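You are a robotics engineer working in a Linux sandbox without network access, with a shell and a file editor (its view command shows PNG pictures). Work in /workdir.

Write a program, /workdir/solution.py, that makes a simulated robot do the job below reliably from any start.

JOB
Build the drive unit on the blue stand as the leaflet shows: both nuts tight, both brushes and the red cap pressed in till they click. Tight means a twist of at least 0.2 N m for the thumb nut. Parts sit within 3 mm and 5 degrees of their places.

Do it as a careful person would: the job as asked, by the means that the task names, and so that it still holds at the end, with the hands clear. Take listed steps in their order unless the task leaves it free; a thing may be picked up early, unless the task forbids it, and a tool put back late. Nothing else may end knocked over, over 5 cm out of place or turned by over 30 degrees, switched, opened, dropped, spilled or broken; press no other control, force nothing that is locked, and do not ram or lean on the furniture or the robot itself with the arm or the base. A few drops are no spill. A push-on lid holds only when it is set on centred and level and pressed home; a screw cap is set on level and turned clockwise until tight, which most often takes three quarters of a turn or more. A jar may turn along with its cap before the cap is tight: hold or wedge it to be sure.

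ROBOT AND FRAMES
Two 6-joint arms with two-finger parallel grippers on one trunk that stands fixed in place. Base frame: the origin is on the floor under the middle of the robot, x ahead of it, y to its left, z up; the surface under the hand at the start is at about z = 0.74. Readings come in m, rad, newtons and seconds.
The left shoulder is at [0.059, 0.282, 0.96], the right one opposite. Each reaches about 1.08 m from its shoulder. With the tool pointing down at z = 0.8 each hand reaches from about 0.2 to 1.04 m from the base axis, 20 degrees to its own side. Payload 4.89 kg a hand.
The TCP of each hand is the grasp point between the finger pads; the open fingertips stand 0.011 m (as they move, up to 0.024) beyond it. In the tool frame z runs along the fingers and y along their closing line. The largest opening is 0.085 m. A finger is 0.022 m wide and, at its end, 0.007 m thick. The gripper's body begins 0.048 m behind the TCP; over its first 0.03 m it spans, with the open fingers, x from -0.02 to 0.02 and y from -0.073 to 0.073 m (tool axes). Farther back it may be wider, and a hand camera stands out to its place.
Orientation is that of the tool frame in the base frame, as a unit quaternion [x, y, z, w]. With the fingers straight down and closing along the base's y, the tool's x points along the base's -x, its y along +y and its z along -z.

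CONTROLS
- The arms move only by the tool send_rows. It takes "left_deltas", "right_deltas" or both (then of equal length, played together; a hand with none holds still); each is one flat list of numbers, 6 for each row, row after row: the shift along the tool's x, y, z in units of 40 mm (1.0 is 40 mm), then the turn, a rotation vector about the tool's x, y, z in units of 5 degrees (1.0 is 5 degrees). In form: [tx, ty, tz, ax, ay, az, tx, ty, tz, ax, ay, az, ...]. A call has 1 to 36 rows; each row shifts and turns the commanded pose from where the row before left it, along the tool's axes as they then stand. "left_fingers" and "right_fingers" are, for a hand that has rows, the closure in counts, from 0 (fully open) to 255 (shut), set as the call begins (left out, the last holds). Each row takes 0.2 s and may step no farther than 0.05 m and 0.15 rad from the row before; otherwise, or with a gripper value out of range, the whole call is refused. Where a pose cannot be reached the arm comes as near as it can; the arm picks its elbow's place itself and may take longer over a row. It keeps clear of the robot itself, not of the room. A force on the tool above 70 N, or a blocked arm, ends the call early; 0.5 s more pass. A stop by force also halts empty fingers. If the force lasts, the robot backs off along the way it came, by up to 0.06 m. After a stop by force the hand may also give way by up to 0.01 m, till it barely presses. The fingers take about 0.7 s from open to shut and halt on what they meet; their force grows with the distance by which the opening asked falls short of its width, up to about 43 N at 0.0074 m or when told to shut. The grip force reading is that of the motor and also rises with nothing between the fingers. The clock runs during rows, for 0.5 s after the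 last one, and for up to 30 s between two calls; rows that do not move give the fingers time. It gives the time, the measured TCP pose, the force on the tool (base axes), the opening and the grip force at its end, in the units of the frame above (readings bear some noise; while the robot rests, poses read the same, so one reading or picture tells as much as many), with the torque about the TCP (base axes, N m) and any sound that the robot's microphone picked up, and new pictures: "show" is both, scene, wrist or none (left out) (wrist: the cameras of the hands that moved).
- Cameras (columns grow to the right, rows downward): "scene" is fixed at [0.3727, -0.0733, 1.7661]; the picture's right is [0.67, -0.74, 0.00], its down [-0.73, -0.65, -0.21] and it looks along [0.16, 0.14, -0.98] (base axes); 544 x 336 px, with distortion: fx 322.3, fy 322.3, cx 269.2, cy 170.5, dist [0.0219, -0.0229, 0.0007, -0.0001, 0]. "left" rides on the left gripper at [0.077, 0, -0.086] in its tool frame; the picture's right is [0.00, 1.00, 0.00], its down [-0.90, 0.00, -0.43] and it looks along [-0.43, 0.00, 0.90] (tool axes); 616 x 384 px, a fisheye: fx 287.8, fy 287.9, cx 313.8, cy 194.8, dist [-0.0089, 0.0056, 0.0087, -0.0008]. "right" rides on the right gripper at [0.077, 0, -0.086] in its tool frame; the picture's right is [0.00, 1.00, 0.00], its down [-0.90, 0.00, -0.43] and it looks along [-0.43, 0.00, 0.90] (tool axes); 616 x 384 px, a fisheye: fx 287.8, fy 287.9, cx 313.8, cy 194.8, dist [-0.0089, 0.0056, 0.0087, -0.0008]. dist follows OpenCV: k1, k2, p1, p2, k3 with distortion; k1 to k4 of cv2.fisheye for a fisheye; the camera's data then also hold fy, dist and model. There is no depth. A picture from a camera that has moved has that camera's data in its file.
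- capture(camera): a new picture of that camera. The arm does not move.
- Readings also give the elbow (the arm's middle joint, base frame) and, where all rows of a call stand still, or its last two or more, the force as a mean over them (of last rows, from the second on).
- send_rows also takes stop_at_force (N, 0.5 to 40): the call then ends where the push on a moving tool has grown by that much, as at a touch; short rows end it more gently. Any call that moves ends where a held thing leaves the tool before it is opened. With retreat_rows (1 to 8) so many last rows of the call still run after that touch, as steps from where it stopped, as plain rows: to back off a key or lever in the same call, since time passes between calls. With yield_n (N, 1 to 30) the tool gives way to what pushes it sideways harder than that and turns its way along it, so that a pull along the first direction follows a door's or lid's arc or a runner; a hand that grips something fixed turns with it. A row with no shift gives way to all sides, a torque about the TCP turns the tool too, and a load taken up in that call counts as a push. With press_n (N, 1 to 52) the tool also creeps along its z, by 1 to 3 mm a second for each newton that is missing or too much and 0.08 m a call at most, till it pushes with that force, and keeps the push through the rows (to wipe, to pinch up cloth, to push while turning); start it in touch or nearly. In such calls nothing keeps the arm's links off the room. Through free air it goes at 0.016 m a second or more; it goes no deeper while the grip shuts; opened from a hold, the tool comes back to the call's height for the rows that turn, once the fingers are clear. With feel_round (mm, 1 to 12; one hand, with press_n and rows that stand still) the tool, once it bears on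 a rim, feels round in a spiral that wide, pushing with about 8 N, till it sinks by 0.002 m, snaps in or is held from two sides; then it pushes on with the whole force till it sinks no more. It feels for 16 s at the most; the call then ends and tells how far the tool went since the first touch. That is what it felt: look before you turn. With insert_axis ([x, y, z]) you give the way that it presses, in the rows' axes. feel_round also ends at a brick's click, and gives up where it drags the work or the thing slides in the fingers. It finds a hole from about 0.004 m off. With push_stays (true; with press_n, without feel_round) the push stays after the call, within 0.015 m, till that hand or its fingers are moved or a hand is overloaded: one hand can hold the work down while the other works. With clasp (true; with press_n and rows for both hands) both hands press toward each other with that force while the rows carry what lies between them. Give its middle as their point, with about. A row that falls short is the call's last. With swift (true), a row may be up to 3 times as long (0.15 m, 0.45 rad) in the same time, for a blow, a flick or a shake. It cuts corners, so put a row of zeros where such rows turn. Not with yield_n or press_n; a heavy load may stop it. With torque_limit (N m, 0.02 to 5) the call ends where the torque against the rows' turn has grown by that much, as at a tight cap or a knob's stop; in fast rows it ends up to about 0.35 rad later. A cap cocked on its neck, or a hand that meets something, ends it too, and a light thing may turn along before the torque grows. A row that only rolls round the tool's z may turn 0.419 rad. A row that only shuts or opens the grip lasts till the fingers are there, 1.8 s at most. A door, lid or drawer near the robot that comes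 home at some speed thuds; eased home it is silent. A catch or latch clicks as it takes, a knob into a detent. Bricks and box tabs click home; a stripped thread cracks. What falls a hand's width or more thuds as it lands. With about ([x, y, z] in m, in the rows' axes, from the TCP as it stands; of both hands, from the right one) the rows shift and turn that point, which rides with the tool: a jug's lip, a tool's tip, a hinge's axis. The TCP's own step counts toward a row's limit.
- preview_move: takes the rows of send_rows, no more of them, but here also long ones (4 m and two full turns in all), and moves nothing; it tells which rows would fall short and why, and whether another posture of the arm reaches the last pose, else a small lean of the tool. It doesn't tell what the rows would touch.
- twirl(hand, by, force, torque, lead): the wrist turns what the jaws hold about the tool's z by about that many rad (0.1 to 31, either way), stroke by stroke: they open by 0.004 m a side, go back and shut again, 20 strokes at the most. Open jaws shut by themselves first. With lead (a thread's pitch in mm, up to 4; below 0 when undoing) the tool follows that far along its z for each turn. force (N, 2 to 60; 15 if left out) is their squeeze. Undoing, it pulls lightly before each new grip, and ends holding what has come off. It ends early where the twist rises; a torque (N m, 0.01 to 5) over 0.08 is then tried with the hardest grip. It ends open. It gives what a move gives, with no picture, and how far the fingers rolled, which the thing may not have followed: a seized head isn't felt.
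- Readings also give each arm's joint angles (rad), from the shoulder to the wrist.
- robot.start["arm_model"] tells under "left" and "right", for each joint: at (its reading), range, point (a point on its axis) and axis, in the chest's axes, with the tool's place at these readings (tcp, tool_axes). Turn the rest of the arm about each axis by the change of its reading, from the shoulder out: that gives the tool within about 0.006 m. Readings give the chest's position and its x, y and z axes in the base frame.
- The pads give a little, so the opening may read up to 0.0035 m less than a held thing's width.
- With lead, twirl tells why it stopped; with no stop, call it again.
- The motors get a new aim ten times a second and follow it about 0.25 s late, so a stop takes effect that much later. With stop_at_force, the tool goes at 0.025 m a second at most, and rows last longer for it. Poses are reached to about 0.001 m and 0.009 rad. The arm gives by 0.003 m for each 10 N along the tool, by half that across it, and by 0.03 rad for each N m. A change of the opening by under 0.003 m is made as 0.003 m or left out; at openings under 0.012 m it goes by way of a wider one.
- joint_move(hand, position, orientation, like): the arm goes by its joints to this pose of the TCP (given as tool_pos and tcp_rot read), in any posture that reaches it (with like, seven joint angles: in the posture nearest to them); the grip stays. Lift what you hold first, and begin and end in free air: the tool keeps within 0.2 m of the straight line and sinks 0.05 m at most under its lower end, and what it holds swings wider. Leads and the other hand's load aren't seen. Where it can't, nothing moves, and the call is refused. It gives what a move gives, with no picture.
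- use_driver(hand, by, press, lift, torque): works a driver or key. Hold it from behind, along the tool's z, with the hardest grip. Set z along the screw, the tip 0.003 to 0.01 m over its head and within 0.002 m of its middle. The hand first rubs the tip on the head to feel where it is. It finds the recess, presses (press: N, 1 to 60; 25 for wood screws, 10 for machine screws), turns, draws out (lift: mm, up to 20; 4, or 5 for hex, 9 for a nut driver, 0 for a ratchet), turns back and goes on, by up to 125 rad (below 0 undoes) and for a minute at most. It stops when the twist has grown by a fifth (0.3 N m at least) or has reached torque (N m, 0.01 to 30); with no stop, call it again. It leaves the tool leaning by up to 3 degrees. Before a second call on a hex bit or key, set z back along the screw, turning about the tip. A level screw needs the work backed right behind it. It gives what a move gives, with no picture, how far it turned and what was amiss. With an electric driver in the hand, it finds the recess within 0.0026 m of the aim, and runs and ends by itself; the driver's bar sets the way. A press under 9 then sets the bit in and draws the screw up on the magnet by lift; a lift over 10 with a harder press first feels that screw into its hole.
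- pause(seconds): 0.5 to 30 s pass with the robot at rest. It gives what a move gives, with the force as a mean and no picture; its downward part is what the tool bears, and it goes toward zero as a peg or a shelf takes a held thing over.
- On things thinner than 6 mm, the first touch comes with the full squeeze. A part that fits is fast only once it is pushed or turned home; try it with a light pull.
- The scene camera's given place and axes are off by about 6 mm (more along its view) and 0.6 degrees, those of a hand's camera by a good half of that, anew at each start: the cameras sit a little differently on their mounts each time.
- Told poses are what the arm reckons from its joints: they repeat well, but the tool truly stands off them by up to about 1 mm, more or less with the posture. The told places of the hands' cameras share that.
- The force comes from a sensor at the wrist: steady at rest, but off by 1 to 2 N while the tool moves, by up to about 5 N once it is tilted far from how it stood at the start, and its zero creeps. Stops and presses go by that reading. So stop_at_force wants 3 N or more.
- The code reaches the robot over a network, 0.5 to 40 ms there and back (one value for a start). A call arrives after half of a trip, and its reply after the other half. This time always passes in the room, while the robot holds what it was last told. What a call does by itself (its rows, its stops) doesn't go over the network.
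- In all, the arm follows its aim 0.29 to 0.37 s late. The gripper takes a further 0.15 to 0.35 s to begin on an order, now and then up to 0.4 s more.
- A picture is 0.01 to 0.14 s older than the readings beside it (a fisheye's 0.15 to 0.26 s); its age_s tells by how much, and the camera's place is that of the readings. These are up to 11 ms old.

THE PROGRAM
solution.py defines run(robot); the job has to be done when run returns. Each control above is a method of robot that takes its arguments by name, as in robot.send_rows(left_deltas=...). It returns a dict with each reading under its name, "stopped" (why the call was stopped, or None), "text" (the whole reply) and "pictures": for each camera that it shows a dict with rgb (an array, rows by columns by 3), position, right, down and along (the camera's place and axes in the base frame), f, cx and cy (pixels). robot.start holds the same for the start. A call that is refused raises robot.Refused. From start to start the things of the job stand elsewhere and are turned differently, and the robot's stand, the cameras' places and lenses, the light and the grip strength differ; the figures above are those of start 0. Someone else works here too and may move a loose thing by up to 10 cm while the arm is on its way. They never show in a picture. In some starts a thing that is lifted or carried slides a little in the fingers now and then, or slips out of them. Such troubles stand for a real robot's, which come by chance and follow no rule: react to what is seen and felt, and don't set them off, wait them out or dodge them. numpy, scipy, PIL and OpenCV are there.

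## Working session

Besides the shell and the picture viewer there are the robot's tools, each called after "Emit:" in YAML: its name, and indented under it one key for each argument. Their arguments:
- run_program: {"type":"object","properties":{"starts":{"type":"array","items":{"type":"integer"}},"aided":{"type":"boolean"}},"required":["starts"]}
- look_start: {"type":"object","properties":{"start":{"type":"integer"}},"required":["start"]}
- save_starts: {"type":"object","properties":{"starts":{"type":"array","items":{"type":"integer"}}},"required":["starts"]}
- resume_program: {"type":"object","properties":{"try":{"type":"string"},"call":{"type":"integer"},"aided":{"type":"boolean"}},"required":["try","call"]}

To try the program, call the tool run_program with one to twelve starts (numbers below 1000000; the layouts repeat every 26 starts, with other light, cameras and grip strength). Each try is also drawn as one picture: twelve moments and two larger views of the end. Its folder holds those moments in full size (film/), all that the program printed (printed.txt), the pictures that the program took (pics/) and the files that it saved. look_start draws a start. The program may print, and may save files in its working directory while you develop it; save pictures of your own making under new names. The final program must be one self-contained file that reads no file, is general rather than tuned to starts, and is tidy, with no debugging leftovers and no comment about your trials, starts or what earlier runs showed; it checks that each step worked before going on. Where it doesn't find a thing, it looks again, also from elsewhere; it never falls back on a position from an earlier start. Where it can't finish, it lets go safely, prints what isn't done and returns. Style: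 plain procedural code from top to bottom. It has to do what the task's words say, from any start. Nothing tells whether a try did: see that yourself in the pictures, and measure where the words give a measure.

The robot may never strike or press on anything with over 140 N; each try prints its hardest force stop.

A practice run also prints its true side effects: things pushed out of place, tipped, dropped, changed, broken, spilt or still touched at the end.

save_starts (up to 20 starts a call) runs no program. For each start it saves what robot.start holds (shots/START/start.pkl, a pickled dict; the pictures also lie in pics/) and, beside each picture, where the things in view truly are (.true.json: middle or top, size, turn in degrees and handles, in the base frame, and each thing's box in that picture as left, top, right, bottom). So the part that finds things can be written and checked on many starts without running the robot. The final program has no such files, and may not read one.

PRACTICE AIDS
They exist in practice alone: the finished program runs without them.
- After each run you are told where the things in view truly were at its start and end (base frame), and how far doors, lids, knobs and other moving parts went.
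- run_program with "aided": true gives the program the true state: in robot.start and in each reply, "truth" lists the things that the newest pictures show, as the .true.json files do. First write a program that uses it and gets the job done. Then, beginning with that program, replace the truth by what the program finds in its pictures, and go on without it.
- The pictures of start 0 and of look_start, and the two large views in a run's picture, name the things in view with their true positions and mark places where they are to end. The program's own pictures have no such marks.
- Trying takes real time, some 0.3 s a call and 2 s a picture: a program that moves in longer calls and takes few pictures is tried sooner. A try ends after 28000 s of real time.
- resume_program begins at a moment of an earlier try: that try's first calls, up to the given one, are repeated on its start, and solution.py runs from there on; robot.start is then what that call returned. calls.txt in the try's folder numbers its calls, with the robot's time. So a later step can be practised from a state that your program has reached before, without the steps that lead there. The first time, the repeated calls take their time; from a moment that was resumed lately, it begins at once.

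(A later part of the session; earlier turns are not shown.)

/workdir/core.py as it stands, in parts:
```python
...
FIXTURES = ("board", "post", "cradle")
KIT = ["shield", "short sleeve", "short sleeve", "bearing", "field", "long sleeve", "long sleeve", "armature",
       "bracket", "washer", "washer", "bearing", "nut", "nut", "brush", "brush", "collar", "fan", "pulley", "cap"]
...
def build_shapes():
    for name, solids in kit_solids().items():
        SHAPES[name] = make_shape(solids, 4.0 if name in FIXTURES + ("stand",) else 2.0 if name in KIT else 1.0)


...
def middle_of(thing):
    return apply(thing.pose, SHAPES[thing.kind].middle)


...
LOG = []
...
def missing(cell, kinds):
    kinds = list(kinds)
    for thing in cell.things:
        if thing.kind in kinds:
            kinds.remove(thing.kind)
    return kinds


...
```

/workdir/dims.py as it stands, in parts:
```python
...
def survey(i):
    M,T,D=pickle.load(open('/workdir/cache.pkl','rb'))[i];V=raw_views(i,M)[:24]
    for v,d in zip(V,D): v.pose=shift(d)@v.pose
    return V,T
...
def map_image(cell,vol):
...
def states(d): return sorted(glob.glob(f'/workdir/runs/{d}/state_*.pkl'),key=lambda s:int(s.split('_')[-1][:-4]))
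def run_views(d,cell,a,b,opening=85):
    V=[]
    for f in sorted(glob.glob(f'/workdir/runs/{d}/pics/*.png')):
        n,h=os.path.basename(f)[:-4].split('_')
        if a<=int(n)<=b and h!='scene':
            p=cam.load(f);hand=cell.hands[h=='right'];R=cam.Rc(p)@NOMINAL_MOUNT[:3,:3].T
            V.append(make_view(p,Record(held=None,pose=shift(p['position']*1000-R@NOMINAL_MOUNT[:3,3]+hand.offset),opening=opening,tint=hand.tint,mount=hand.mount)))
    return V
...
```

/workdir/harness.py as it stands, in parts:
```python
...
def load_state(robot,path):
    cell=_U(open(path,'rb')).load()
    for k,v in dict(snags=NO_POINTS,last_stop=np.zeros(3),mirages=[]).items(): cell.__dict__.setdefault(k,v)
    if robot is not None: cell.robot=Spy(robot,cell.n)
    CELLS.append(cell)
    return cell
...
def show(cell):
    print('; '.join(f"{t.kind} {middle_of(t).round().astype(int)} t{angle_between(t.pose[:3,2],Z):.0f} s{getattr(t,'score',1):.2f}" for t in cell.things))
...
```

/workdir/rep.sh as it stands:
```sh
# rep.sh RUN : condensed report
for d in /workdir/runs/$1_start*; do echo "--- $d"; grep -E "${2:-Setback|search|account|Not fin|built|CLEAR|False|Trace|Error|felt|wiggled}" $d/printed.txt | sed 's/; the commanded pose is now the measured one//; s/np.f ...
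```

Emit:
run_program:
  starts: [118,120,121,114]

```text
start 118: the program ran to its end; ended at 1452 s after 761 calls; force stops 0; side effects: none; picture: runs/030_start118/film.png
truly, at the start (base frame, m): end shield middle [0.73, -0.043, 0.803], turned -31.0 degrees; field stack middle [0.614, 0.28, 0.763], turned 20.0 degrees; motor armature middle [0.685, -0.04, 0.76], turned 161.0 degrees; brush bracket middle [0.668, -0.161, 0.767], turned -90.0 degrees; ball bearing middle [0.547, -0.122, 0.759], turned -101.0 degrees; short sleeve middle [0.592, 0.174, 0.753], turned -40.0 degrees; long sleeve middle [0.378, 0.117, 0.757], turned -131.0 degrees; thick washer middle [0.457, 0.281, 0.758], turned -90.0 degrees; ball bearing middle [0.537, -0.175, 0.759], turned -101.0 degrees; short sleeve middle [0.444, 0.353, 0.753], turned -176.0 degrees; long sleeve middle [0.388, -0.12, 0.757], turned 85.0 degrees; thick washer middle [0.457, 0.227, 0.758], turned -90.0 degrees; shaft collar middle [0.391, -0.043, 0.747], turned 13.0 degrees; cooling fan middle [0.395, 0.031, 0.746], turned 21.0 degrees; belt pulley middle [0.371, -0.258, 0.749], turned -179.0 degrees; thumb nut middle [0.388, 0.23, 0.747], turned 14.0 degrees
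truly, at the end (base frame, m): end shield middle [0.565, 0.0, 0.843], turned 90.0 degrees; field stack middle [0.566, 0.0, 0.83], turned 90.0 degrees; motor armature middle [0.565, 0.0, 0.85], turned -54.0 degrees; brush bracket middle [0.565, 0.0, 0.878], turned 90.0 degrees; ball bearing middle [0.565, 0.0, 0.892], turned -89.0 degrees; short sleeve middle [0.527, 0.0, 0.801], turned -34.0 degrees; long sleeve middle [0.605, 0.0, 0.862], turned -134.0 degrees; thick washer middle [0.526, 0.0, 0.889], turned -90.0 degrees; ball bearing middle [0.565, 0.0, 0.792], turned -169.0 degrees; short sleeve middle [0.605, 0.0, 0.801], turned -175.0 degrees; long sleeve middle [0.527, 0.0, 0.862], turned 87.0 degrees; thick washer middle [0.604, 0.0, 0.889], turned -90.0 degrees; shaft collar middle [0.565, 0.0, 0.904], turned 13.0 degrees; cooling fan middle [0.565, 0.0, 0.918], turned 32.0 degrees; belt pulley middle [0.565, 0.0, 0.933], turned -179.0 degrees; thumb nut middle [0.604, 0.0, 0.898], turned -2.0 degrees
 -6.20 [18.5 17.8] -0.25 [-0.09 -0.18] F[-2.8 17.9  3.7] Tz-0.14 o0.0 
   PLAN collar right 0 17.80 [1.21 0.   2.71] True
   closely [-0.22  0.46  0.  ] 0.89 0.78 #124
   grasp  F[0.6 0.4 0.6] Tz0.00 o17.5 
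   inhand [0.01 0.13 0.  ] [ 0. -0.  0.] -1 0.68 0.68 #125
   pin rod's end [-0.37  0.26] 0.76 #126
   pin shaft's end [-0.4   0.52] 0.75 #127
   before [ 0.06 -0.18 57.89]
   advanced [0.16 0.12 0.69] 0.00 F[-0.1  0.1  1.7] Tz0.00 o17.5 ['stopped in row 18  FORCE']
   pin rod's end [-0.39  0.33] 0.72 #128
   pin shaft's end [-0.44  0.78] 0.73 #129
== state 693: collar  3186s cpu120 clock1333
   PLAN fan left 0 56 [1.18 0.02 1.19] True
   closely [-0.48 -0.25 -0.  ] 0.83 0.81 #130
   grasp  F[0.2 0.1 0.7] Tz-0.02 o55.6 
   inhand [0.06 0.03 0.42] [-0.02 -1.19  0.08] -8 0.78 0.73 #131
   pin rod's end [-0.72  0.27] 0.74 #132
   before [-0.08  1.2  43.27]
   advanced [0.12 0.1  0.27] 0.00 F[-1.1 -0.2  1.5] Tz-0.01 o55.6 ['stopped in row 13  FORCE']
   pin rod's end [ 0.28 -1.07] 0.74 #133
   pin shaft's end [-1.21 -0.19] 0.83 #134
== state 712: fan  3254s cpu122 clock1370
   PLAN pulley right 0 40 [1.29 0.   1.29] True
   closely [-0.41  0.09 -0.  ] 0.76 0.70 #135
   grasp  F[0.3 0.3 1.2] Tz0.02 o40.0 
   inhand [0.04 0.38 0.  ] [-0.   -0.01 -0.  ] -1 0.62 0.62 #136
   pin rod's end [-0.35  0.56] 0.70 #137
   before [-0.54 -0.88 30.99]
   advanced [-0.84 -0.48  0.59] 0.00 F[0.3 0.  1.2] Tz0.00 o40.0 ['stopped in row 12  FORCE']
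   pin rod's end [-0.48  0.14] 0.69 #138
   pin shaft's end [-0.64  0.59] 0.58 #139
== state 732: pulley  3319s cpu125 clock1406
   PLAN cap right 0 17 [1.18 0.52 3.21] True
   closely [-0.05  0.48 -0.  ] 0.90 0.86 #140
   grasp  F[ 0.1 -0.3  0.7] Tz0.00 o16.8 
   inhand [ 0.02  0.49 -0.21] [ 0.23 -0.71  0.09] -12 0.86 0.86 #141
   pin rod's end [-0.18  0.69] 0.74 #142
   pin shaft's end [-0.29  0.4 ] 0.53 #143
   before [ 0.22  0.15 11.71]
   advanced [-0.38  0.35  1.61] 0.00 F[ 0.4 -0.2  2.1] Tz0.00 o16.8 ['stopped in row 8 ( FORCE']
   pin rod's end [-0.4   0.57] 0.76 #144
== state 750: cap  3372s cpu128 clock1434
   press 0.16 [ 0.13 -0.21  1.46] F[0.  0.2 4.5] Tz0.02 o0.0 
   press -1.34 [ 0.23 -0.11  1.36] F[ 0.  -0.1  6.7] Tz0.00 o0.0 
   press -2.84 [0.53 0.09 1.16] F[-0.2 -0.3  8.6] Tz0.00 o0.0 
   press -4.34 [0.13 0.29 0.36] F[ 0.  -0.2 10.1] Tz0.00 o0.0 ['heard: snap']
   press -5.84 [0.63 0.59 0.36] F[-0.3 -0.8 13.1] Tz-0.01 o0.0 
   press -7.34 [0.63 0.19 0.26] F[ 0.  -0.3 16.4] Tz-0.01 o0.0 
The drive unit is built.

start 120: the program ran to its end; ended at 1266 s after 670 calls; force stops 0; side effects: none; picture: runs/030_start120/film.png
truly, at the start (base frame, m): end shield middle [0.846, -0.09, 0.803], turned -43.0 degrees; field stack middle [0.855, 0.182, 0.763], turned -62.0 degrees; motor armature middle [0.843, -0.027, 0.76], turned 154.0 degrees; brush bracket middle [0.608, -0.073, 0.756], turned 88.0 degrees; ball bearing middle [0.682, -0.174, 0.759], turned -90.0 degrees; short sleeve middle [0.734, 0.25, 0.753], turned -138.0 degrees; long sleeve middle [0.66, 0.037, 0.746], turned 12.0 degrees; thick washer middle [0.557, 0.255, 0.758], turned -80.0 degrees; ball bearing middle [0.682, -0.228, 0.759], turned -90.0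 degrees; short sleeve middle [0.831, 0.055, 0.753], turned -139.0 degrees; long sleeve middle [0.891, 0.027, 0.757], turned -97.0 degrees; thick washer middle [0.566, 0.202, 0.758], turned -80.0 degrees; shaft collar middle [0.629, -0.348, 0.756], turned -117.0 degrees; cooling fan middle [0.527, -0.336, 0.746], turned 95.0 degrees; belt pulley middle [0.545, -0.252, 0.749], turned -74.0 degrees; thumb nut middle [0.524, -0.055, 0.747], turned -95.0 degrees
truly, at the end (base frame, m): end shield middle [0.715, -0.05, 0.843], turned 90.0 degrees; field stack middle [0.715, -0.05, 0.83], turned -90.0 degrees; motor armature middle [0.715, -0.05, 0.85], turned 34.0 degrees; brush bracket middle [0.715, -0.05, 0.878], turned 90.0 degrees; ball bearing middle [0.715, -0.05, 0.892], turned -101.0 degrees; short sleeve middle [0.755, -0.05, 0.801], turned -58.0 degrees; long sleeve middle [0.754, -0.05, 0.862], turned -25.0 degrees; thick washer middle [0.754, -0.05, 0.889], turned -81.0 degrees; ball bearing middle [0.715, -0.05, 0.792], turned -88.0 degrees; short sleeve middle [0.676, -0.05, 0.801], turned -140.0 degrees; long sleeve middle [0.677, -0.05, 0.862], turned -97.0 degrees; thick washer middle [0.677, -0.05, 0.889], turned -81.0 degrees; shaft collar middle [0.715, -0.05, 0.904], turned -116.0 degrees; cooling fan middle [0.715, -0.05, 0.918], turned 91.0 degrees; belt pulley middle [0.715, -0.05, 0.933], turned -73.0 degrees; thumb nut middle [0.676, -0.05, 0.898], turned -129.0 degrees
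ress -7.40 [19.  19.3] -0.46 [1.32 0.43] F[-4.4 17.7  0.5] Tz0.12 o0.0 
   PLAN collar right 0 17.80 [1.21 0.   2.71] True
   closely [-0.02  0.26  0.  ] 0.81 0.70 #90
   grasp  F[0.4 0.5 1.7] Tz-0.01 o18.0 
   inhand [-0.07  0.04 -0.25] [0.01 1.13 0.02] -12 0.58 0.55 #91
   pin rod's end [0.17 0.76] 0.77 #92
   before [ 0.25  0.59 58.44]
   advanced [0.15 0.49 0.84] 0.00 F[0.6 0.3 1.7] Tz0.00 o18.0 ['stopped in row 16  FORCE']
   pin rod's end [-0.    0.67] 0.73 #93
   pin shaft's end [0.22 0.36] 0.80 #94
== state 602: collar  2388s cpu104 clock1150
   PLAN fan right 0 56 [1.18 0.01 1.19] True
   closely [0.2  0.23 0.  ] 0.86 0.79 #95
   grasp  F[0.2 0.5 1.4] Tz-0.01 o55.7 
   inhand [ 0.02  0.27 -0.13] [ 0.08 -1.31  0.15] -11 0.75 0.74 #96
   pin rod's end [-0.11  0.54] 0.73 #97
   before [ 0.55  0.83 42.95]
   advanced [0.05 0.23 0.55] 0.00 F[0.1 0.6 2.6] Tz0.01 o55.7 ['stopped in row 15  FORCE']
   pin rod's end [0.09 0.36] 0.75 #98
   pin shaft's end [0.29 0.23] 0.80 #99
== state 620: fan  2444s cpu106 clock1182
   PLAN pulley right 0 40 [1.29 0.   1.29] True
   closely [ 0.18 -0.06 -0.  ] 0.74 0.72 #100
   grasp  F[0.9 0.4 1.4] Tz-0.02 o39.6 
   inhand [0.07 0.21 0.  ] [-0.   -0.01  0.  ] -1 0.60 0.60 #101
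   pin rod's end [-0.11  0.64] 0.76 #102
   before [ 0.16  0.62 31.  ]
   advanced [0.16 0.52 0.4 ] 0.00 F[0.6 0.7 2.4] Tz-0.03 o39.6 ['stopped in row 12  FORCE']
   pin rod's end [-0.07  0.65] 0.75 #103
   pin shaft's end [0.37 0.32] 0.58 #104
== state 638: pulley  2509s cpu109 clock1213
   PLAN cap right 0 17 [1.18 0.02 2.71] True
   closely [0.27 0.33 0.  ] 0.90 0.84 #105
   grasp  F[0.7 0.5 1.6] Tz-0.01 o16.7 
   inhand [ 0.14  0.24 -2.65] [ 0.11 -2.29  0.4 ] -5 0.77 0.49 #106
   inhand [ 0.13  0.32 -2.49] [ 0.13 -1.88  0.5 ] -5 0.82 0.54 #107
   pin rod's end [0.25 0.04] 0.75 #108
   pin shaft's end [0.28 0.19] 0.67 #109
   before [-0.17  0.05 11.93]
   advanced [ 0.13 -0.05  2.63] 0 F[0.7 0.6 2.5] Tz0.01 o16.7 ['stopped in row 8 ( FORCE']
   pin rod's end [0.28 0.39] 0.74 #110
== state 659: cap  2580s cpu112 clock1247
   press -0.83 [-0.31 -0.27  0.56] F[0.5 0.6 5.3] Tz-0.01 o0.0 
   press -2.33 [-0.21 -0.27  0.46] F[0.3 0.5 7.2] Tz-0.02 o0.0 
   press -3.83 [-0.01 -0.17  0.36] F[0.  0.4 9. ] Tz-0.02 o0.0 
   press -5.33 [ 0.19  0.13 -0.54] F[ 0.2  0.3 11.1] Tz-0.02 o0.0 ['heard: snap']
   press -6.83 [-0.11 -0.27 -0.54] F[ 0.6  0.8 12.8] Tz-0.02 o0.0 
   press -8.33 [ 0.19  0.03 -0.64] F[-0.3  0.4 16.6] Tz0.00 o0.0 
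The drive unit is built.

start 121: the program ran to its end; ended at 1324 s after 667 calls; force stops 0; side effects: none; picture: runs/030_start121/film.png
truly, at the start (base frame, m): end shield middle [0.67, 0.389, 0.803], turned 3.0 degrees; field stack middle [0.776, 0.374, 0.763], turned -109.0 degrees; motor armature middle [0.746, -0.206, 0.769], turned 170.0 degrees; brush bracket middle [0.752, -0.013, 0.766], turned -34.0 degrees; ball bearing middle [0.583, -0.018, 0.759], turned -85.0 degrees; short sleeve middle [0.454, 0.351, 0.753], turned 90.0 degrees; long sleeve middle [0.438, 0.004, 0.757], turned -160.0 degrees; thick washer middle [0.507, 0.381, 0.758], turned -90.0 degrees; ball bearing middle [0.588, -0.072, 0.759], turned -85.0 degrees; short sleeve middle [0.752, 0.096, 0.753], turned -69.0 degrees; long sleeve middle [0.688, 0.056, 0.746], turned -88.0 degrees; thick washer middle [0.507, 0.327, 0.758], turned -90.0 degrees; shaft collar middle [0.695, 0.204, 0.747], turned -97.0 degrees; cooling fan middle [0.423, 0.256, 0.746], turned -32.0 degrees; belt pulley middle [0.446, -0.143, 0.749], turned 31.0 degrees; thumb nut middle [0.566, 0.455, 0.747], turned -41.0 degrees
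truly, at the end (base frame, m): end shield middle [0.615, 0.1, 0.843], turned 90.0 degrees; field stack middle [0.616, 0.1, 0.83], turned -90.0 degrees; motor armature middle [0.615, 0.1, 0.85], turned 34.0 degrees; brush bracket middle [0.615, 0.1, 0.878], turned -90.0 degrees; ball bearing middle [0.615, 0.1, 0.792], turned -92.0 degrees; short sleeve middle [0.654, 0.1, 0.801], turned 90.0 degrees; long sleeve middle [0.576, 0.1, 0.862], turned -160.0 degrees; thick washer middle [0.654, 0.1, 0.889], turned -90.0 degrees; ball bearing middle [0.616, 0.1, 0.892], turned -79.0 degrees; short sleeve middle [0.576, 0.101, 0.801], turned -69.0 degrees; long sleeve middle [0.654, 0.1, 0.862], turned 70.0 degrees; thick washer middle [0.577, 0.1, 0.889], turned -89.0 degrees; shaft collar middle [0.616, 0.1, 0.904], turned -97.0 degrees; cooling fan middle [0.616, 0.1, 0.918], turned -30.0 degrees; belt pulley middle [0.616, 0.1, 0.933], turned 30.0 degrees; thumb nut middle [0.576, 0.1, 0.898], turned -68.0 degrees
, snap']
   press -6.20 [16.6 17.2] 0.02 [0.42 0.41] F[-2.5 17.9  4.7] Tz-0.12 o0.0 
   PLAN collar left 0 17.80 [1.21 0.   2.71] True
   closely [-0.08  0.08  0.  ] 0.84 0.71 #81
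   grasp  F[-0.5  0.4  1.3] Tz0.01 o17.6 
   inhand [ 0.02 -0.01  0.  ] [-0. -0.  0.] -1 0.67 0.67 #82
   pin rod's end [-0.49  0.52] 0.73 #83
   pin shaft's end [-0.44  0.27] 0.72 #84
   before [ 0.54 -0.92 58.09]
   advanced [ 1.14 -0.62  0.59] 0.00 F[-0.8  0.8  1.5] Tz0.00 o17.6 ['stopped in row 16  FORCE']
   pin rod's end [-0.16 -0.47] 0.67 #85
   pin rod's end [-0.29  0.18] 0.79 #86
   pin shaft's end [-0.2   0.39] 0.61 #87
== state 600: collar  3045s cpu97 clock1201
   PLAN fan left 0 56 [1.18 0.01 1.19] True
   closely [-0.49 -0.08 -0.  ] 0.82 0.76 #88
   grasp  F[-0.1  0.   1.4] Tz-0.01 o55.6 
   inhand [0.05 0.06 0.16] [ 0.   -2.09 -0.07] -9 0.73 0.72 #89
   pin rod's end [-0.18 -0.02] 0.76 #90
   before [ 0.4   0.37 42.85]
   advanced [ 0.4  -0.13  0.95] 0.00 F[-0.5  0.1  1.7] Tz0.01 o55.6 ['stopped in row 14  FORCE']
   pin rod's end [-0.78  0.22] 0.71 #91
   pin shaft's end [-0.45  0.3 ] 0.83 #92
== state 618: fan  3111s cpu99 clock1231
   PLAN pulley right 0 40 [1.29 0.   1.29] True
   closely [ 0.13  0.3  -0.  ] 0.72 0.70 #93
   grasp  F[ 0.5  0.2 -0.1] Tz-0.04 o39.6 
   inhand [0.03 0.3  0.13] [-0.03 -0.88 -0.14] -12 0.58 0.58 #94
   pin rod's end [-0.28  0.56] 0.74 #95
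   before [ 0.76  0.35 31.05]
   advanced [0.07 0.01 0.85] 0.00 F[ 0.8  0.2 -0.3] Tz-0.02 o39.6 ['stopped in row 12  FORCE']
   pin rod's end [-0.3   0.41] 0.72 #96
   pin shaft's end [-0.24  0.41] 0.56 #97
== state 637: pulley  3183s cpu103 clock1268
   PLAN cap left 15 17 [2.04 0.51 4.56] True
   closely [-0.15  0.04 -0.  ] 0.88 0.78 #98
   grasp  F[0.4 0.5 1. ] Tz0.02 o16.8 
   inhand [0.01 0.02 0.  ] [-0. -0.  0.] -1 0.85 0.85 #99
   pin rod's end [-0.33 -0.47] 0.62 #100
   before [ 0.52  0.28 12.52]
   advanced [0.22 0.38 1.52] 0.00 F[ 0.6 -0.4  2. ] Tz-0.04 o16.8 ['stopped in row 9 ( FORCE']
   pin rod's end [-0.53 -0.56] 0.74 #101
== state 656: cap  3250s cpu107 clock1305
   press 0.26 [0.8  0.16 1.56] F[-0.3  0.1  5.5] Tz0.00 o0.0 
   press -1.24 [0.9  0.06 1.46] F[-0.4  0.   7.6] Tz0.00 o0.0 
   press -2.74 [ 1.1  -0.14  1.36] F[-0.8  0.   9.6] Tz-0.01 o0.0 
   press -4.24 [ 1.   -0.14  0.36] F[-0.7 -0.2 11.7] Tz0.00 o0.0 ['heard: snap']
   press -5.74 [0.8  0.06 0.26] F[-0.7 -0.5 13.9] Tz0.01 o0.0 
   press -7.24 [ 1.3  -0.24  0.26] F[-1.6 -0.2 18.1] Tz0.00 o0.0 
The drive unit is built.

start 114: the program ran to its end; ended at 967 s after 590 calls; force stops 0; side effects: none; picture: runs/030_start114/film.png
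truly, at the start (base frame, m): end shield middle [0.67, 0.09, 0.803], turned -76.0 degrees; field stack middle [0.705, 0.301, 0.763], turned -50.0 degrees; motor armature middle [0.384, -0.079, 0.762], turned 85.0 degrees; brush bracket middle [0.613, -0.075, 0.762], turned 12.0 degrees; ball bearing middle [0.532, -0.074, 0.759], turned -90.0 degrees; short sleeve middle [0.36, 0.315, 0.753], turned 101.0 degrees; long sleeve middle [0.563, 0.231, 0.746], turned 84.0 degrees; thick washer middle [0.457, 0.331, 0.758], turned -90.0 degrees; ball bearing middle [0.532, -0.128, 0.759], turned -90.0 degrees; short sleeve middle [0.415, 0.319, 0.753], turned 121.0 degrees; long sleeve middle [0.562, 0.085, 0.763], turned -25.0 degrees; thick washer middle [0.457, 0.277, 0.758], turned -90.0 degrees; shaft collar middle [0.351, -0.279, 0.747], turned 100.0 degrees; cooling fan middle [0.415, -0.098, 0.747], turned -101.0 degrees; belt pulley middle [0.386, 0.022, 0.749], turned 121.0 degrees; thumb nut middle [0.705, 0.011, 0.747], turned 127.0 degrees
truly, at the end (base frame, m): end shield middle [0.565, 0.05, 0.843], turned -90.0 degrees; field stack middle [0.705, 0.301, 0.763], turned -50.0 degrees; motor armature middle [0.384, -0.079, 0.762], turned 85.0 degrees; brush bracket middle [0.613, -0.075, 0.762], turned 12.0 degrees; ball bearing middle [0.532, -0.074, 0.759], turned -90.0 degrees; short sleeve middle [0.604, 0.05, 0.801], turned 102.0 degrees; long sleeve middle [0.563, 0.231, 0.746], turned 84.0 degrees; thick washer middle [0.457, 0.331, 0.758], turned -90.0 degrees; ball bearing middle [0.532, -0.128, 0.759], turned -90.0 degrees; short sleeve middle [0.525, 0.05, 0.801], turned 121.0 degrees; long sleeve middle [0.645, 0.2, 0.757], turned -25.0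 degrees; thick washer middle [0.457, 0.277, 0.758], turned -90.0 degrees; shaft collar middle [0.351, -0.279, 0.747], turned 100.0 degrees; cooling fan middle [0.415, -0.098, 0.747], turned -101.0 degrees; belt pulley middle [0.386, 0.022, 0.749], turned 121.0 degrees; thumb nut middle [0.705, 0.011, 0.747], turned 127.0 degrees
33  0.  ] 0.80 #5
== state 112: shield  359s cpu33 clock209
Setback: no bearing could be taken up
== state 165: bearing  473s cpu40 clock288
Setback: no bearing could be taken up
== state 219: bearing  585s cpu48 clock368
   PLAN short sleeve left 30 12.70 [1.49 1.02 5.04] True
   closely [-0.4  0.2  0. ] 0.82 0.46 #6
   grasp  F[1.2 1.6 0.4] Tz0.10 o12.8 
   inhand [-0.   0.1 -0. ] [ 0. -0.  0.] -1 0.73 0.73 #7
   pin rod's end [-0.02  0.49] 0.68 #8
   before [  0.63  -0.72 120.96]
   advanced [ 0.53 -0.02 -0.04] 0.00 F[1.  1.  0.8] Tz0.08 o12.8 ['stopped in row 31  FORCE']
   pin rod's end [ 0.04 -0.3 ] 0.69 #9
   pin rod's end [0.14 0.58] 0.70 #10
== state 238: short sleeve  639s cpu52 clock408
   PLAN short sleeve left -30 12.70 [1.79 1.03 5.34] True
   closely [-0.16 -0.15 -0.  ] 0.78 0.75 #11
   grasp  F[-1.3  0.5  0.9] Tz-0.08 o12.8 
   inhand [-0.02 -0.02  0.01] [ 0. -0.  0.] -1 0.76 0.76 #12
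   pin rod's end [0.55 0.6 ] 0.80 #13
   before [ -2.62  -0.25 120.11]
   advanced [ -3.02  -0.35 118.41] 0.00 F[-1.2  1.1  0.6] Tz-0.09 o12.8 ['stopped in row 4 ( FORCE']
   inhand [-2.53  0.02  0.99] [-0.01  1.37 -0.07] -2 0.73 0.36 #14
   advanced [ -3.34  -0.63 116.6 ] 0.00 F[-1.6  1.   0.6] Tz-0.11 o12.8 ['stopped in row 3 ( FORCE']
   felt [ -2.58  -3.39 116.89] F[-0.3  1.2  8.2] Tz-0.09 o12.8 ['the left tool went since the first touch: [0.0003, -0.0024, 0.0]']
   inhand [-0.45  0.03  0.34] [-0.04  1.23 -0.09] -2 0.76 0.75 #15
   advanced [ -0.57   0.58 116.14] 0.00 F[0.2 0.9 1.4] Tz-0.09 o12.8 ['stopped in row 3 ( FORCE']
   inhand [ 1.31  0.03 -0.94] [-0.06 -1.75 -0.11] -1 0.73 0.73 #16
   advanced [ 0.28  0.61 -1.06] 0.00 F[0.3 0.  1. ] Tz-0.03 o12.8 ['stopped in row 30  FORCE']
== state 266: short sleeve  744s cpu58 clock471
Setback: no bearing could be taken up
== state 319: bearing  877s cpu69 clock554
Setback: no bearing could be taken up
== state 373: bearing  1007s cpu78 clock635
Setback: no bearing could be taken up
== state 427: bearing  1138s cpu86 clock716
Setback: no bearing could be taken up
== state 481: bearing  1264s cpu96 clock798
Setback: no bearing could be taken up
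== state 535: bearing  1392s cpu107 clock881
Setback: no bearing could be taken up
== state 589: bearing  1524s cpu117 clock964
Not finished: could not fit the bearing. The steps with these parts are not done: bearing, short sleeve, short sleeve, field, armature, long sleeve, long sleeve, bracket, bearing, washer, washer, nut, nut, brush, brush, collar, fan, pulley, cap.
```

```bash
cd /workdir; sh rep.sh 030; head -30 runs/030_start114/printed.txt | cut -c1-150; ls runs/030_start114/ runs/030_start114/pics | head -90 | tr '\n' ' '; sed -n 81,200p dims.py
```

```text
--- /workdir/runs/030_start114
   CLEAR long sleeve
Setback: no bearing could be taken up
Setback: no bearing could be taken up
   felt [ -2.58  -3.39 116.89] F[-0.3  1.2  8.2] Tz-0.09 o12.8 ['the left tool went since the first touch: [0.0003, -0.0024, 0.0]']
Setback: no bearing could be taken up
Setback: no bearing could be taken up
Setback: no bearing could be taken up
Setback: no bearing could be taken up
Setback: no bearing could be taken up
Setback: no bearing could be taken up
Not finished: could not fit the bearing. The steps with these parts are not done: bearing, short sleeve, short sleeve, field, armature, long sleeve, l
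--- /workdir/runs/030_start118
   PLAN bracket right 0 56.50 [1.   0.03 1.05] False
   PLAN armature right -75 23.60 [3.85 2.28 8.49] False
Setback: the short sleeve has turned in the fingers
   search field [(([639., 366., 763.]), (0.74), 0)]
Setback: the right arm was stopped: stopped in row 4 (right hand): the held thing left the tool
   account [ 548.71 -110.34  866.  ] False False 0
   search bearing [(([ 545., -122.,  763.]), (0.75), 21)]
   felt [-4.04  3.27  5.39] F[ 5.  -1.1  7.6] Tz-0.06 o17.9 ['the left tool went since the first touch: [-0.004, 0.0035, 0.0003]']
   felt [-1.51  1.2   5.27] F[-1.5 -2.1  8.2] Tz-0.04 o17.9 ['the left tool went since the first touch: [-0.0008, 0.0009, -0.0001]']
   felt [ 0.29 -2.15 -1.3 ] F[-0.2  3.8  8.2] Tz0.01 o24.4 ['the left tool went since the first touch: [0.0011, -0.0021, -0.0008]']
   felt [-4.84 -0.71 -0.8 ] F[8.3 1.7 8.1] Tz-0.06 o24.8 ['the left tool went since the first touch: [-0.004, -0.0003, -0.001]']
The drive unit is built.
--- /workdir/runs/030_start120
   PLAN armature right -90 39.30 [1.55 3.07 4.7 ] False
Setback: the right arm was stopped: stopped in row 6 (right hand): the held thing left the tool
   account [791.07 -70.41 861.01] False False 0
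   search shield [(([ 812., -104.,  803.]), (0.82), 0)]
   search nut [(([571., -84., 748.]), (0.92), 0)]
The drive unit is built.
--- /workdir/runs/030_start121
   PLAN armature right -90 39.30 [1.5  0.17 1.78] False
   felt [-0.01  1.44  0.04] F[-2.3 -4.2  5.7] Tz-0.20 o58.0 ['the right tool went since the first touch: [-0.0009, 0.001, -0.0042]']
Setback: the left arm was stopped: stopped in row 4 (left hand): the held thing left the tool
The drive unit is built.
   CLEAR long sleeve
   closely [0.26 0.33 0.  ] 0.90 0.76 #0
   grasp  F[-0.9  0.6  0.3] Tz-0.05 o12.8 
   inhand [0.02 0.11 0.01] [-0. -0. -0.] -1 0.33 0.33 #1
   down [ 0.02 -0.08 -0.1 ] F[0.  0.5 0.3] Tz0.00 o12.8 ['stopped in row 7 ( FORCE']
   PLAN shield left 0 5.70 [0.65 0.11 0.92] True
   closely [0.09 0.25 0.  ] 0.82 0.78 #2
   grasp  F[-0.1  1.2  0. ] Tz0.01 o5.6 
   inhand [0.09 0.06 0.01] [-0.02 -0.01  0.11] -1 0.76 0.76 #3
   before [ 0.24 -0.09  8.79]
   advanced [-0.19 -0.09  0.2 ] 0.00 F[-0.5  0.8  1.1] Tz0.00 o5.6 ['stopped in row 7 ( FORCE']
   pin rod's end [ 0.53 -0.63] 0.74 #4
   pin rod's end [-0.33  0.  ] 0.80 #5
== state 112: shield  359s cpu33 clock209
Setback: no bearing could be taken up
== state 165: bearing  473s cpu40 clock288
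Setback: no bearing could be taken up
== state 219: bearing  585s cpu48 clock368
   PLAN short sleeve left 30 12.70 [1.49 1.02 5.04] True
   closely [-0.4  0.2  0. ] 0.82 0.46 #6
   grasp  F[1.2 1.6 0.4] Tz0.10 o12.8 
   inhand [-0.   0.1 -0. ] [ 0. -0.  0.] -1 0.73 0.73 #7
   pin rod's end [-0.02  0.49] 0.68 #8
   before [  0.63  -0.72 120.96]
   advanced [ 0.53 -0.02 -0.04] 0.00 F[1.  1.  0.8] Tz0.08 o12.8 ['stopped in row 31  FORCE']
   pin rod's end [ 0.04 -0.3 ] 0.69 #9
   pin rod's end [0.14 0.58] 0.70 #10
== state 238: short sleeve  639s cpu52 clock408
   PLAN short sleeve left -30 12.70 [1.79 1.03 5.34] True
   closely [-0.16 -0.15 -0.  ] 0.78 0.75 #11
runs/030_start114/: VV.pkl calls.txt film film.png pics printed.txt solution.py state_112.pkl state_165.pkl state_219.pkl state_238.pkl state_266.pkl state_319.pkl state_373.pkl state_427.pkl state_481.pkl state_535.pkl state_589.pkl  runs/030_start114/pics: 000_left.json 000_left.png 000_right.json 000_right.png 000_scene.json 000_scene.png 004_right.json 004_right.png 006_right.json 006_right.png 009_right.json 009_right.png 011_right.json 011_right.png 014_right.json 014_right.png 016_right.json 016_right.png 019_right.json 019_right.png 023_left.json 023_left.png 026_left.json 026_left.png 028_left.json 028_left.png 031_left.json 031_left.png 033_left.json 033_left.png 036_left.json 036_left.png 039_left.json 039_left.png 041_left.json 041_left.png 043_left.json 043_left.png 046_left.json 046_left.png 048_left.json 048_left.png 050_left.json 050_left.png 053_left.json 053_left.png 055_left.json 055_left.png 057_left.json 057_left.png 060_left.json 060_left.png 062_left.json 062_left.png 064_left.json 064_left.png 069_right.json 069_right.png 071_right.json 071_right.png 073_right.json 073_right.png 076_right.json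 076_right.png 078_right.json 078_right.png 080_right.json 080_right.png 083_right.json     return im[::-1,::-1]
def load_vv(d):
    f=open(('' if '/' in d else '/workdir/runs/')+d+'/VV.pkl','rb');L=[]
    while f.peek(1): L.append(pickle.load(f))
    return L
def states(d): return sorted(glob.glob(f'/workdir/runs/{d}/state_*.pkl'),key=lambda s:int(s.split('_')[-1][:-4]))
def run_views(d,cell,a,b,opening=85):
    V=[]
    for f in sorted(glob.glob(f'/workdir/runs/{d}/pics/*.png')):
        n,h=os.path.basename(f)[:-4].split('_')
        if a<=int(n)<=b and h!='scene':
            p=cam.load(f);hand=cell.hands[h=='right'];R=cam.Rc(p)@NOMINAL_MOUNT[:3,:3].T
            V.append(make_view(p,Record(held=None,pose=shift(p['position']*1000-R@NOMINAL_MOUNT[:3,3]+hand.offset),opening=opening,tint=hand.tint,mount=hand.mount)))
    return V
def replay_search(cell,kind,place,V):
    it=iter(V);lf=core.look_from;core.look_from=lambda *a,**k:next(it);core.note=lambda *a,**k:print(*a);core.LOG.clear()
    try: return core.search_round(cell,kind,np.array(place,float))
    finally: core.look_from=lf
```

View /workdir/runs/030_start114/film.png

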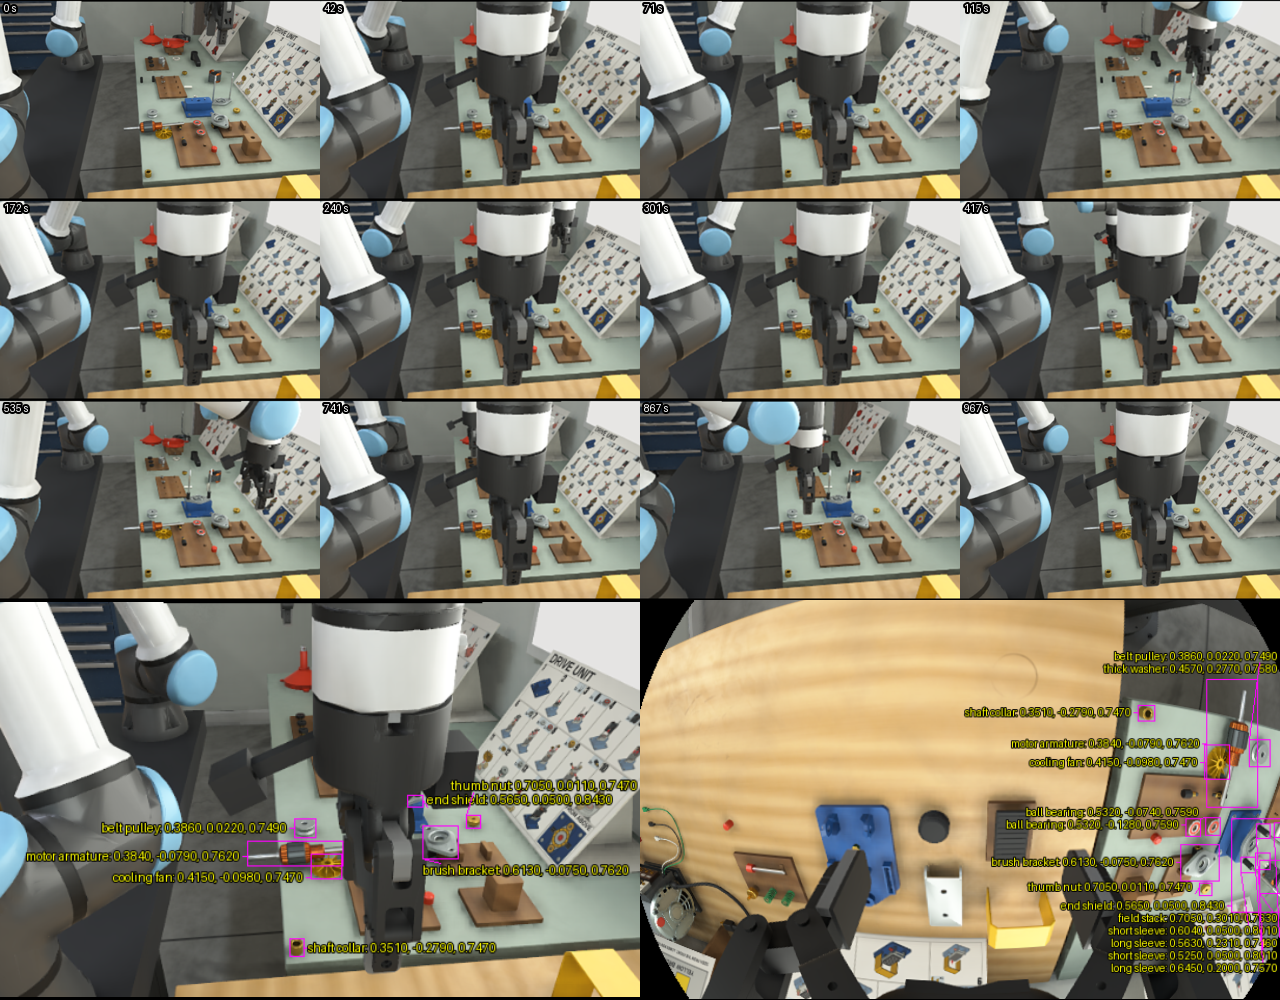

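```bash
cd /workdir; cat > t23.py <<'E'
# replay the first survey of a run: t23.py DIR
from dims import *
import sys
build_shapes()
def first_survey(d):
    cell=load_state(None,states(d)[0]);V=run_views(d,cell,1,10**6)[:0] if 0 else None
    fs=sorted(f for f in glob.glob(f'/workdir/runs/{d}/pics/*.png') if not os.path.basename(f).startswith('000'))
    ns=[int(os.path.basename(f).split('_')[0]) for f in fs];ns.sort()
    V=run_views(d,cell,ns[13],ns[36])
    cell.things=[cell.stand];cell.mirages=[];core.survey_views=lambda c:V;keep={};nc=core.note_clutter;core.LOG.clear()
    def spy(cell,volume,*a): keep['v']=volume;nc(cell,volume,*a)
    core.note_clutter=spy;core.survey(cell);core.note_clutter=nc
    return cell,V,keep['v']
if __name__=='__main__':
  ims=[]
  for d in sys.argv[1:]:
    cell,V,vol=first_survey(d);print(d,'missing',missing(cell,KIT+['board',*FIXTURES]),[h.tint for h in cell.hands]);show(cell)
    for k,o,c in core.LOG:
        if k in missing(cell,KIT+['board',*FIXTURES]): print(k,[(middle_of(t).round(),round(t.score,2)) for t in o][:6])
    ims.append(map_image(cell,vol))
  cv2.imwrite('view/a.png',np.vstack(ims)[:,:,::-1])
E
python3 t23.py 030_start114
```

```text
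030_start114 missing [] [array([-0.11, -0.07]), array([-0.06, -0.07])]
stand [565  50 763] t0 s1.00; board [484 249 744] t0 s0.92; board [ 499 -156  744] t0 s0.89; post [ 658 -221  770] t0 s0.93; cradle [ 659 -101  755] t0 s0.76; armature [382 -80 762] t86 s0.78; field [704 300 763] t0 s0.72; bracket [611 -76 762] t12 s0.78; shield [669  89 803] t0 s0.83; fan [413 -99 746] t0 s0.77; pulley [385  21 749] t0 s0.83; bearing [531 -75 759] t0 s0.83; bearing [ 531 -129  759] t0 s0.81; brush [470 -83 756] t90 s0.82; brush [ 469 -160  756] t90 s0.78; cap [ 553 -208  757] t0 s0.91; nut [576 384 747] t0 s0.86; nut [704  10 747] t0 s0.81; collar [ 349 -280  747] t0 s0.91; washer [456 276 758] t0 s0.96; washer [456 330 758] t0 s0.96; long sleeve [562 230 746] t90 s0.90; long sleeve [561  84 763] t0 s0.88; short sleeve [359 314 753] t0 s0.76; short sleeve [414 318 753] t0 s0.71
```

View /workdir/view/a.png

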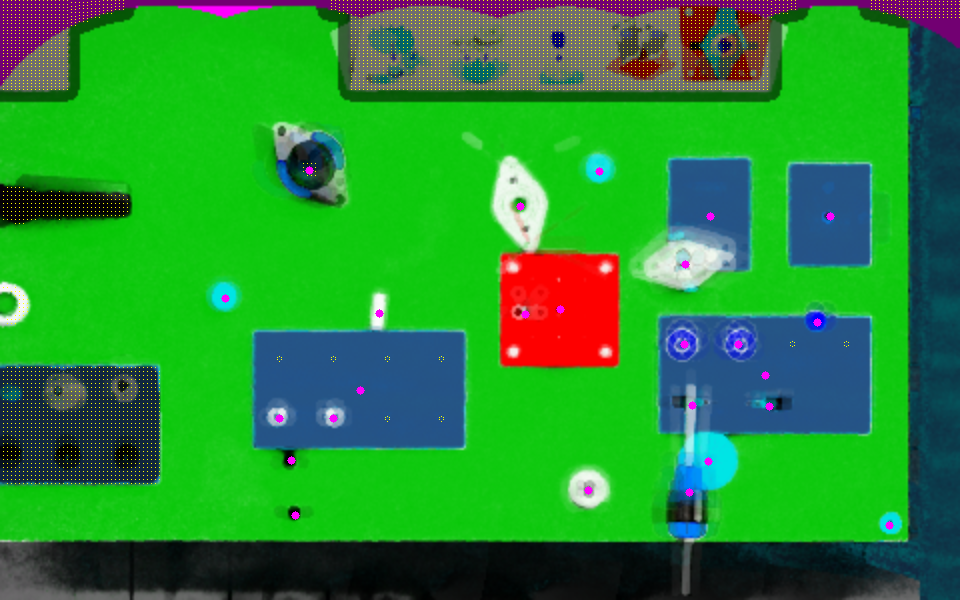

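```bash
cd /workdir; python3 - <<'E'
from dims import *
build_shapes()
for s in states('030_start114')[:2]:
    cell=load_state(None,s);show(cell);print([(t.kind,t.state) for t in cell.things if t.state!='loose'],cell.mirages,cell.area.allowed.mean())
    cv2.imwrite('view/a.png',cv2.resize(cell.area.allowed[::-1,::-1].astype(np.uint8)*255,None,fx=2,fy=2))
E
```

```text
stand [565  50 763] t0 s1.00; board [485 249 744] t0 s0.94; board [450 555 745] t0 s0.70; post [ 660 -220  771] t0 s0.93; cradle [ 660 -100  755] t0 s0.76; armature [383 -79 762] t86 s0.78; field [705 300 763] t0 s0.72; bracket [613 -75 763] t15 s0.79; shield [565  50 843] t0 s0.82; fan [415 -98 746] t0 s0.77; pulley [386  22 749] t0 s0.83; cap [ 554 -208  757] t1 s0.88; nut [577 384 748] t0 s0.88; nut [705  10 747] t0 s0.83; collar [ 351 -279  747] t0 s0.92; washer [457 277 758] t0 s0.94; washer [457 331 758] t0 s0.93; long sleeve [563 230 746] t90 s0.90; long sleeve [645 200 758] t0 s0.90; short sleeve [360 315 753] t0 s0.78; short sleeve [415 319 754] t0 s0.75
[('stand', 'fixed'), ('shield', 'fixed')] [] 0.7111736111111111
stand [565  50 763] t0 s1.00; board [485 249 744] t0 s0.94; board [450 555 745] t0 s0.70; post [ 660 -220  771] t0 s0.93; cradle [ 660 -100  755] t0 s0.76; armature [383 -79 762] t86 s0.78; field [705 300 763] t0 s0.72; bracket [613 -75 763] t15 s0.79; shield [565  50 843] t0 s0.82; fan [415 -98 746] t0 s0.77; pulley [386  22 749] t0 s0.83; cap [ 554 -208  757] t1 s0.88; nut [577 384 748] t0 s0.88; nut [705  10 747] t0 s0.83; collar [ 351 -279  747] t0 s0.92; washer [457 277 758] t0 s0.94; washer [457 331 758] t0 s0.93; long sleeve [563 230 746] t90 s0.90; long sleeve [645 200 758] t0 s0.90; short sleeve [360 315 753] t0 s0.78; short sleeve [415 319 754] t0 s0.75; brush [471 -82 756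] t90 s0.79
[('stand', 'fixed'), ('shield', 'fixed')] [] 0.72125
```

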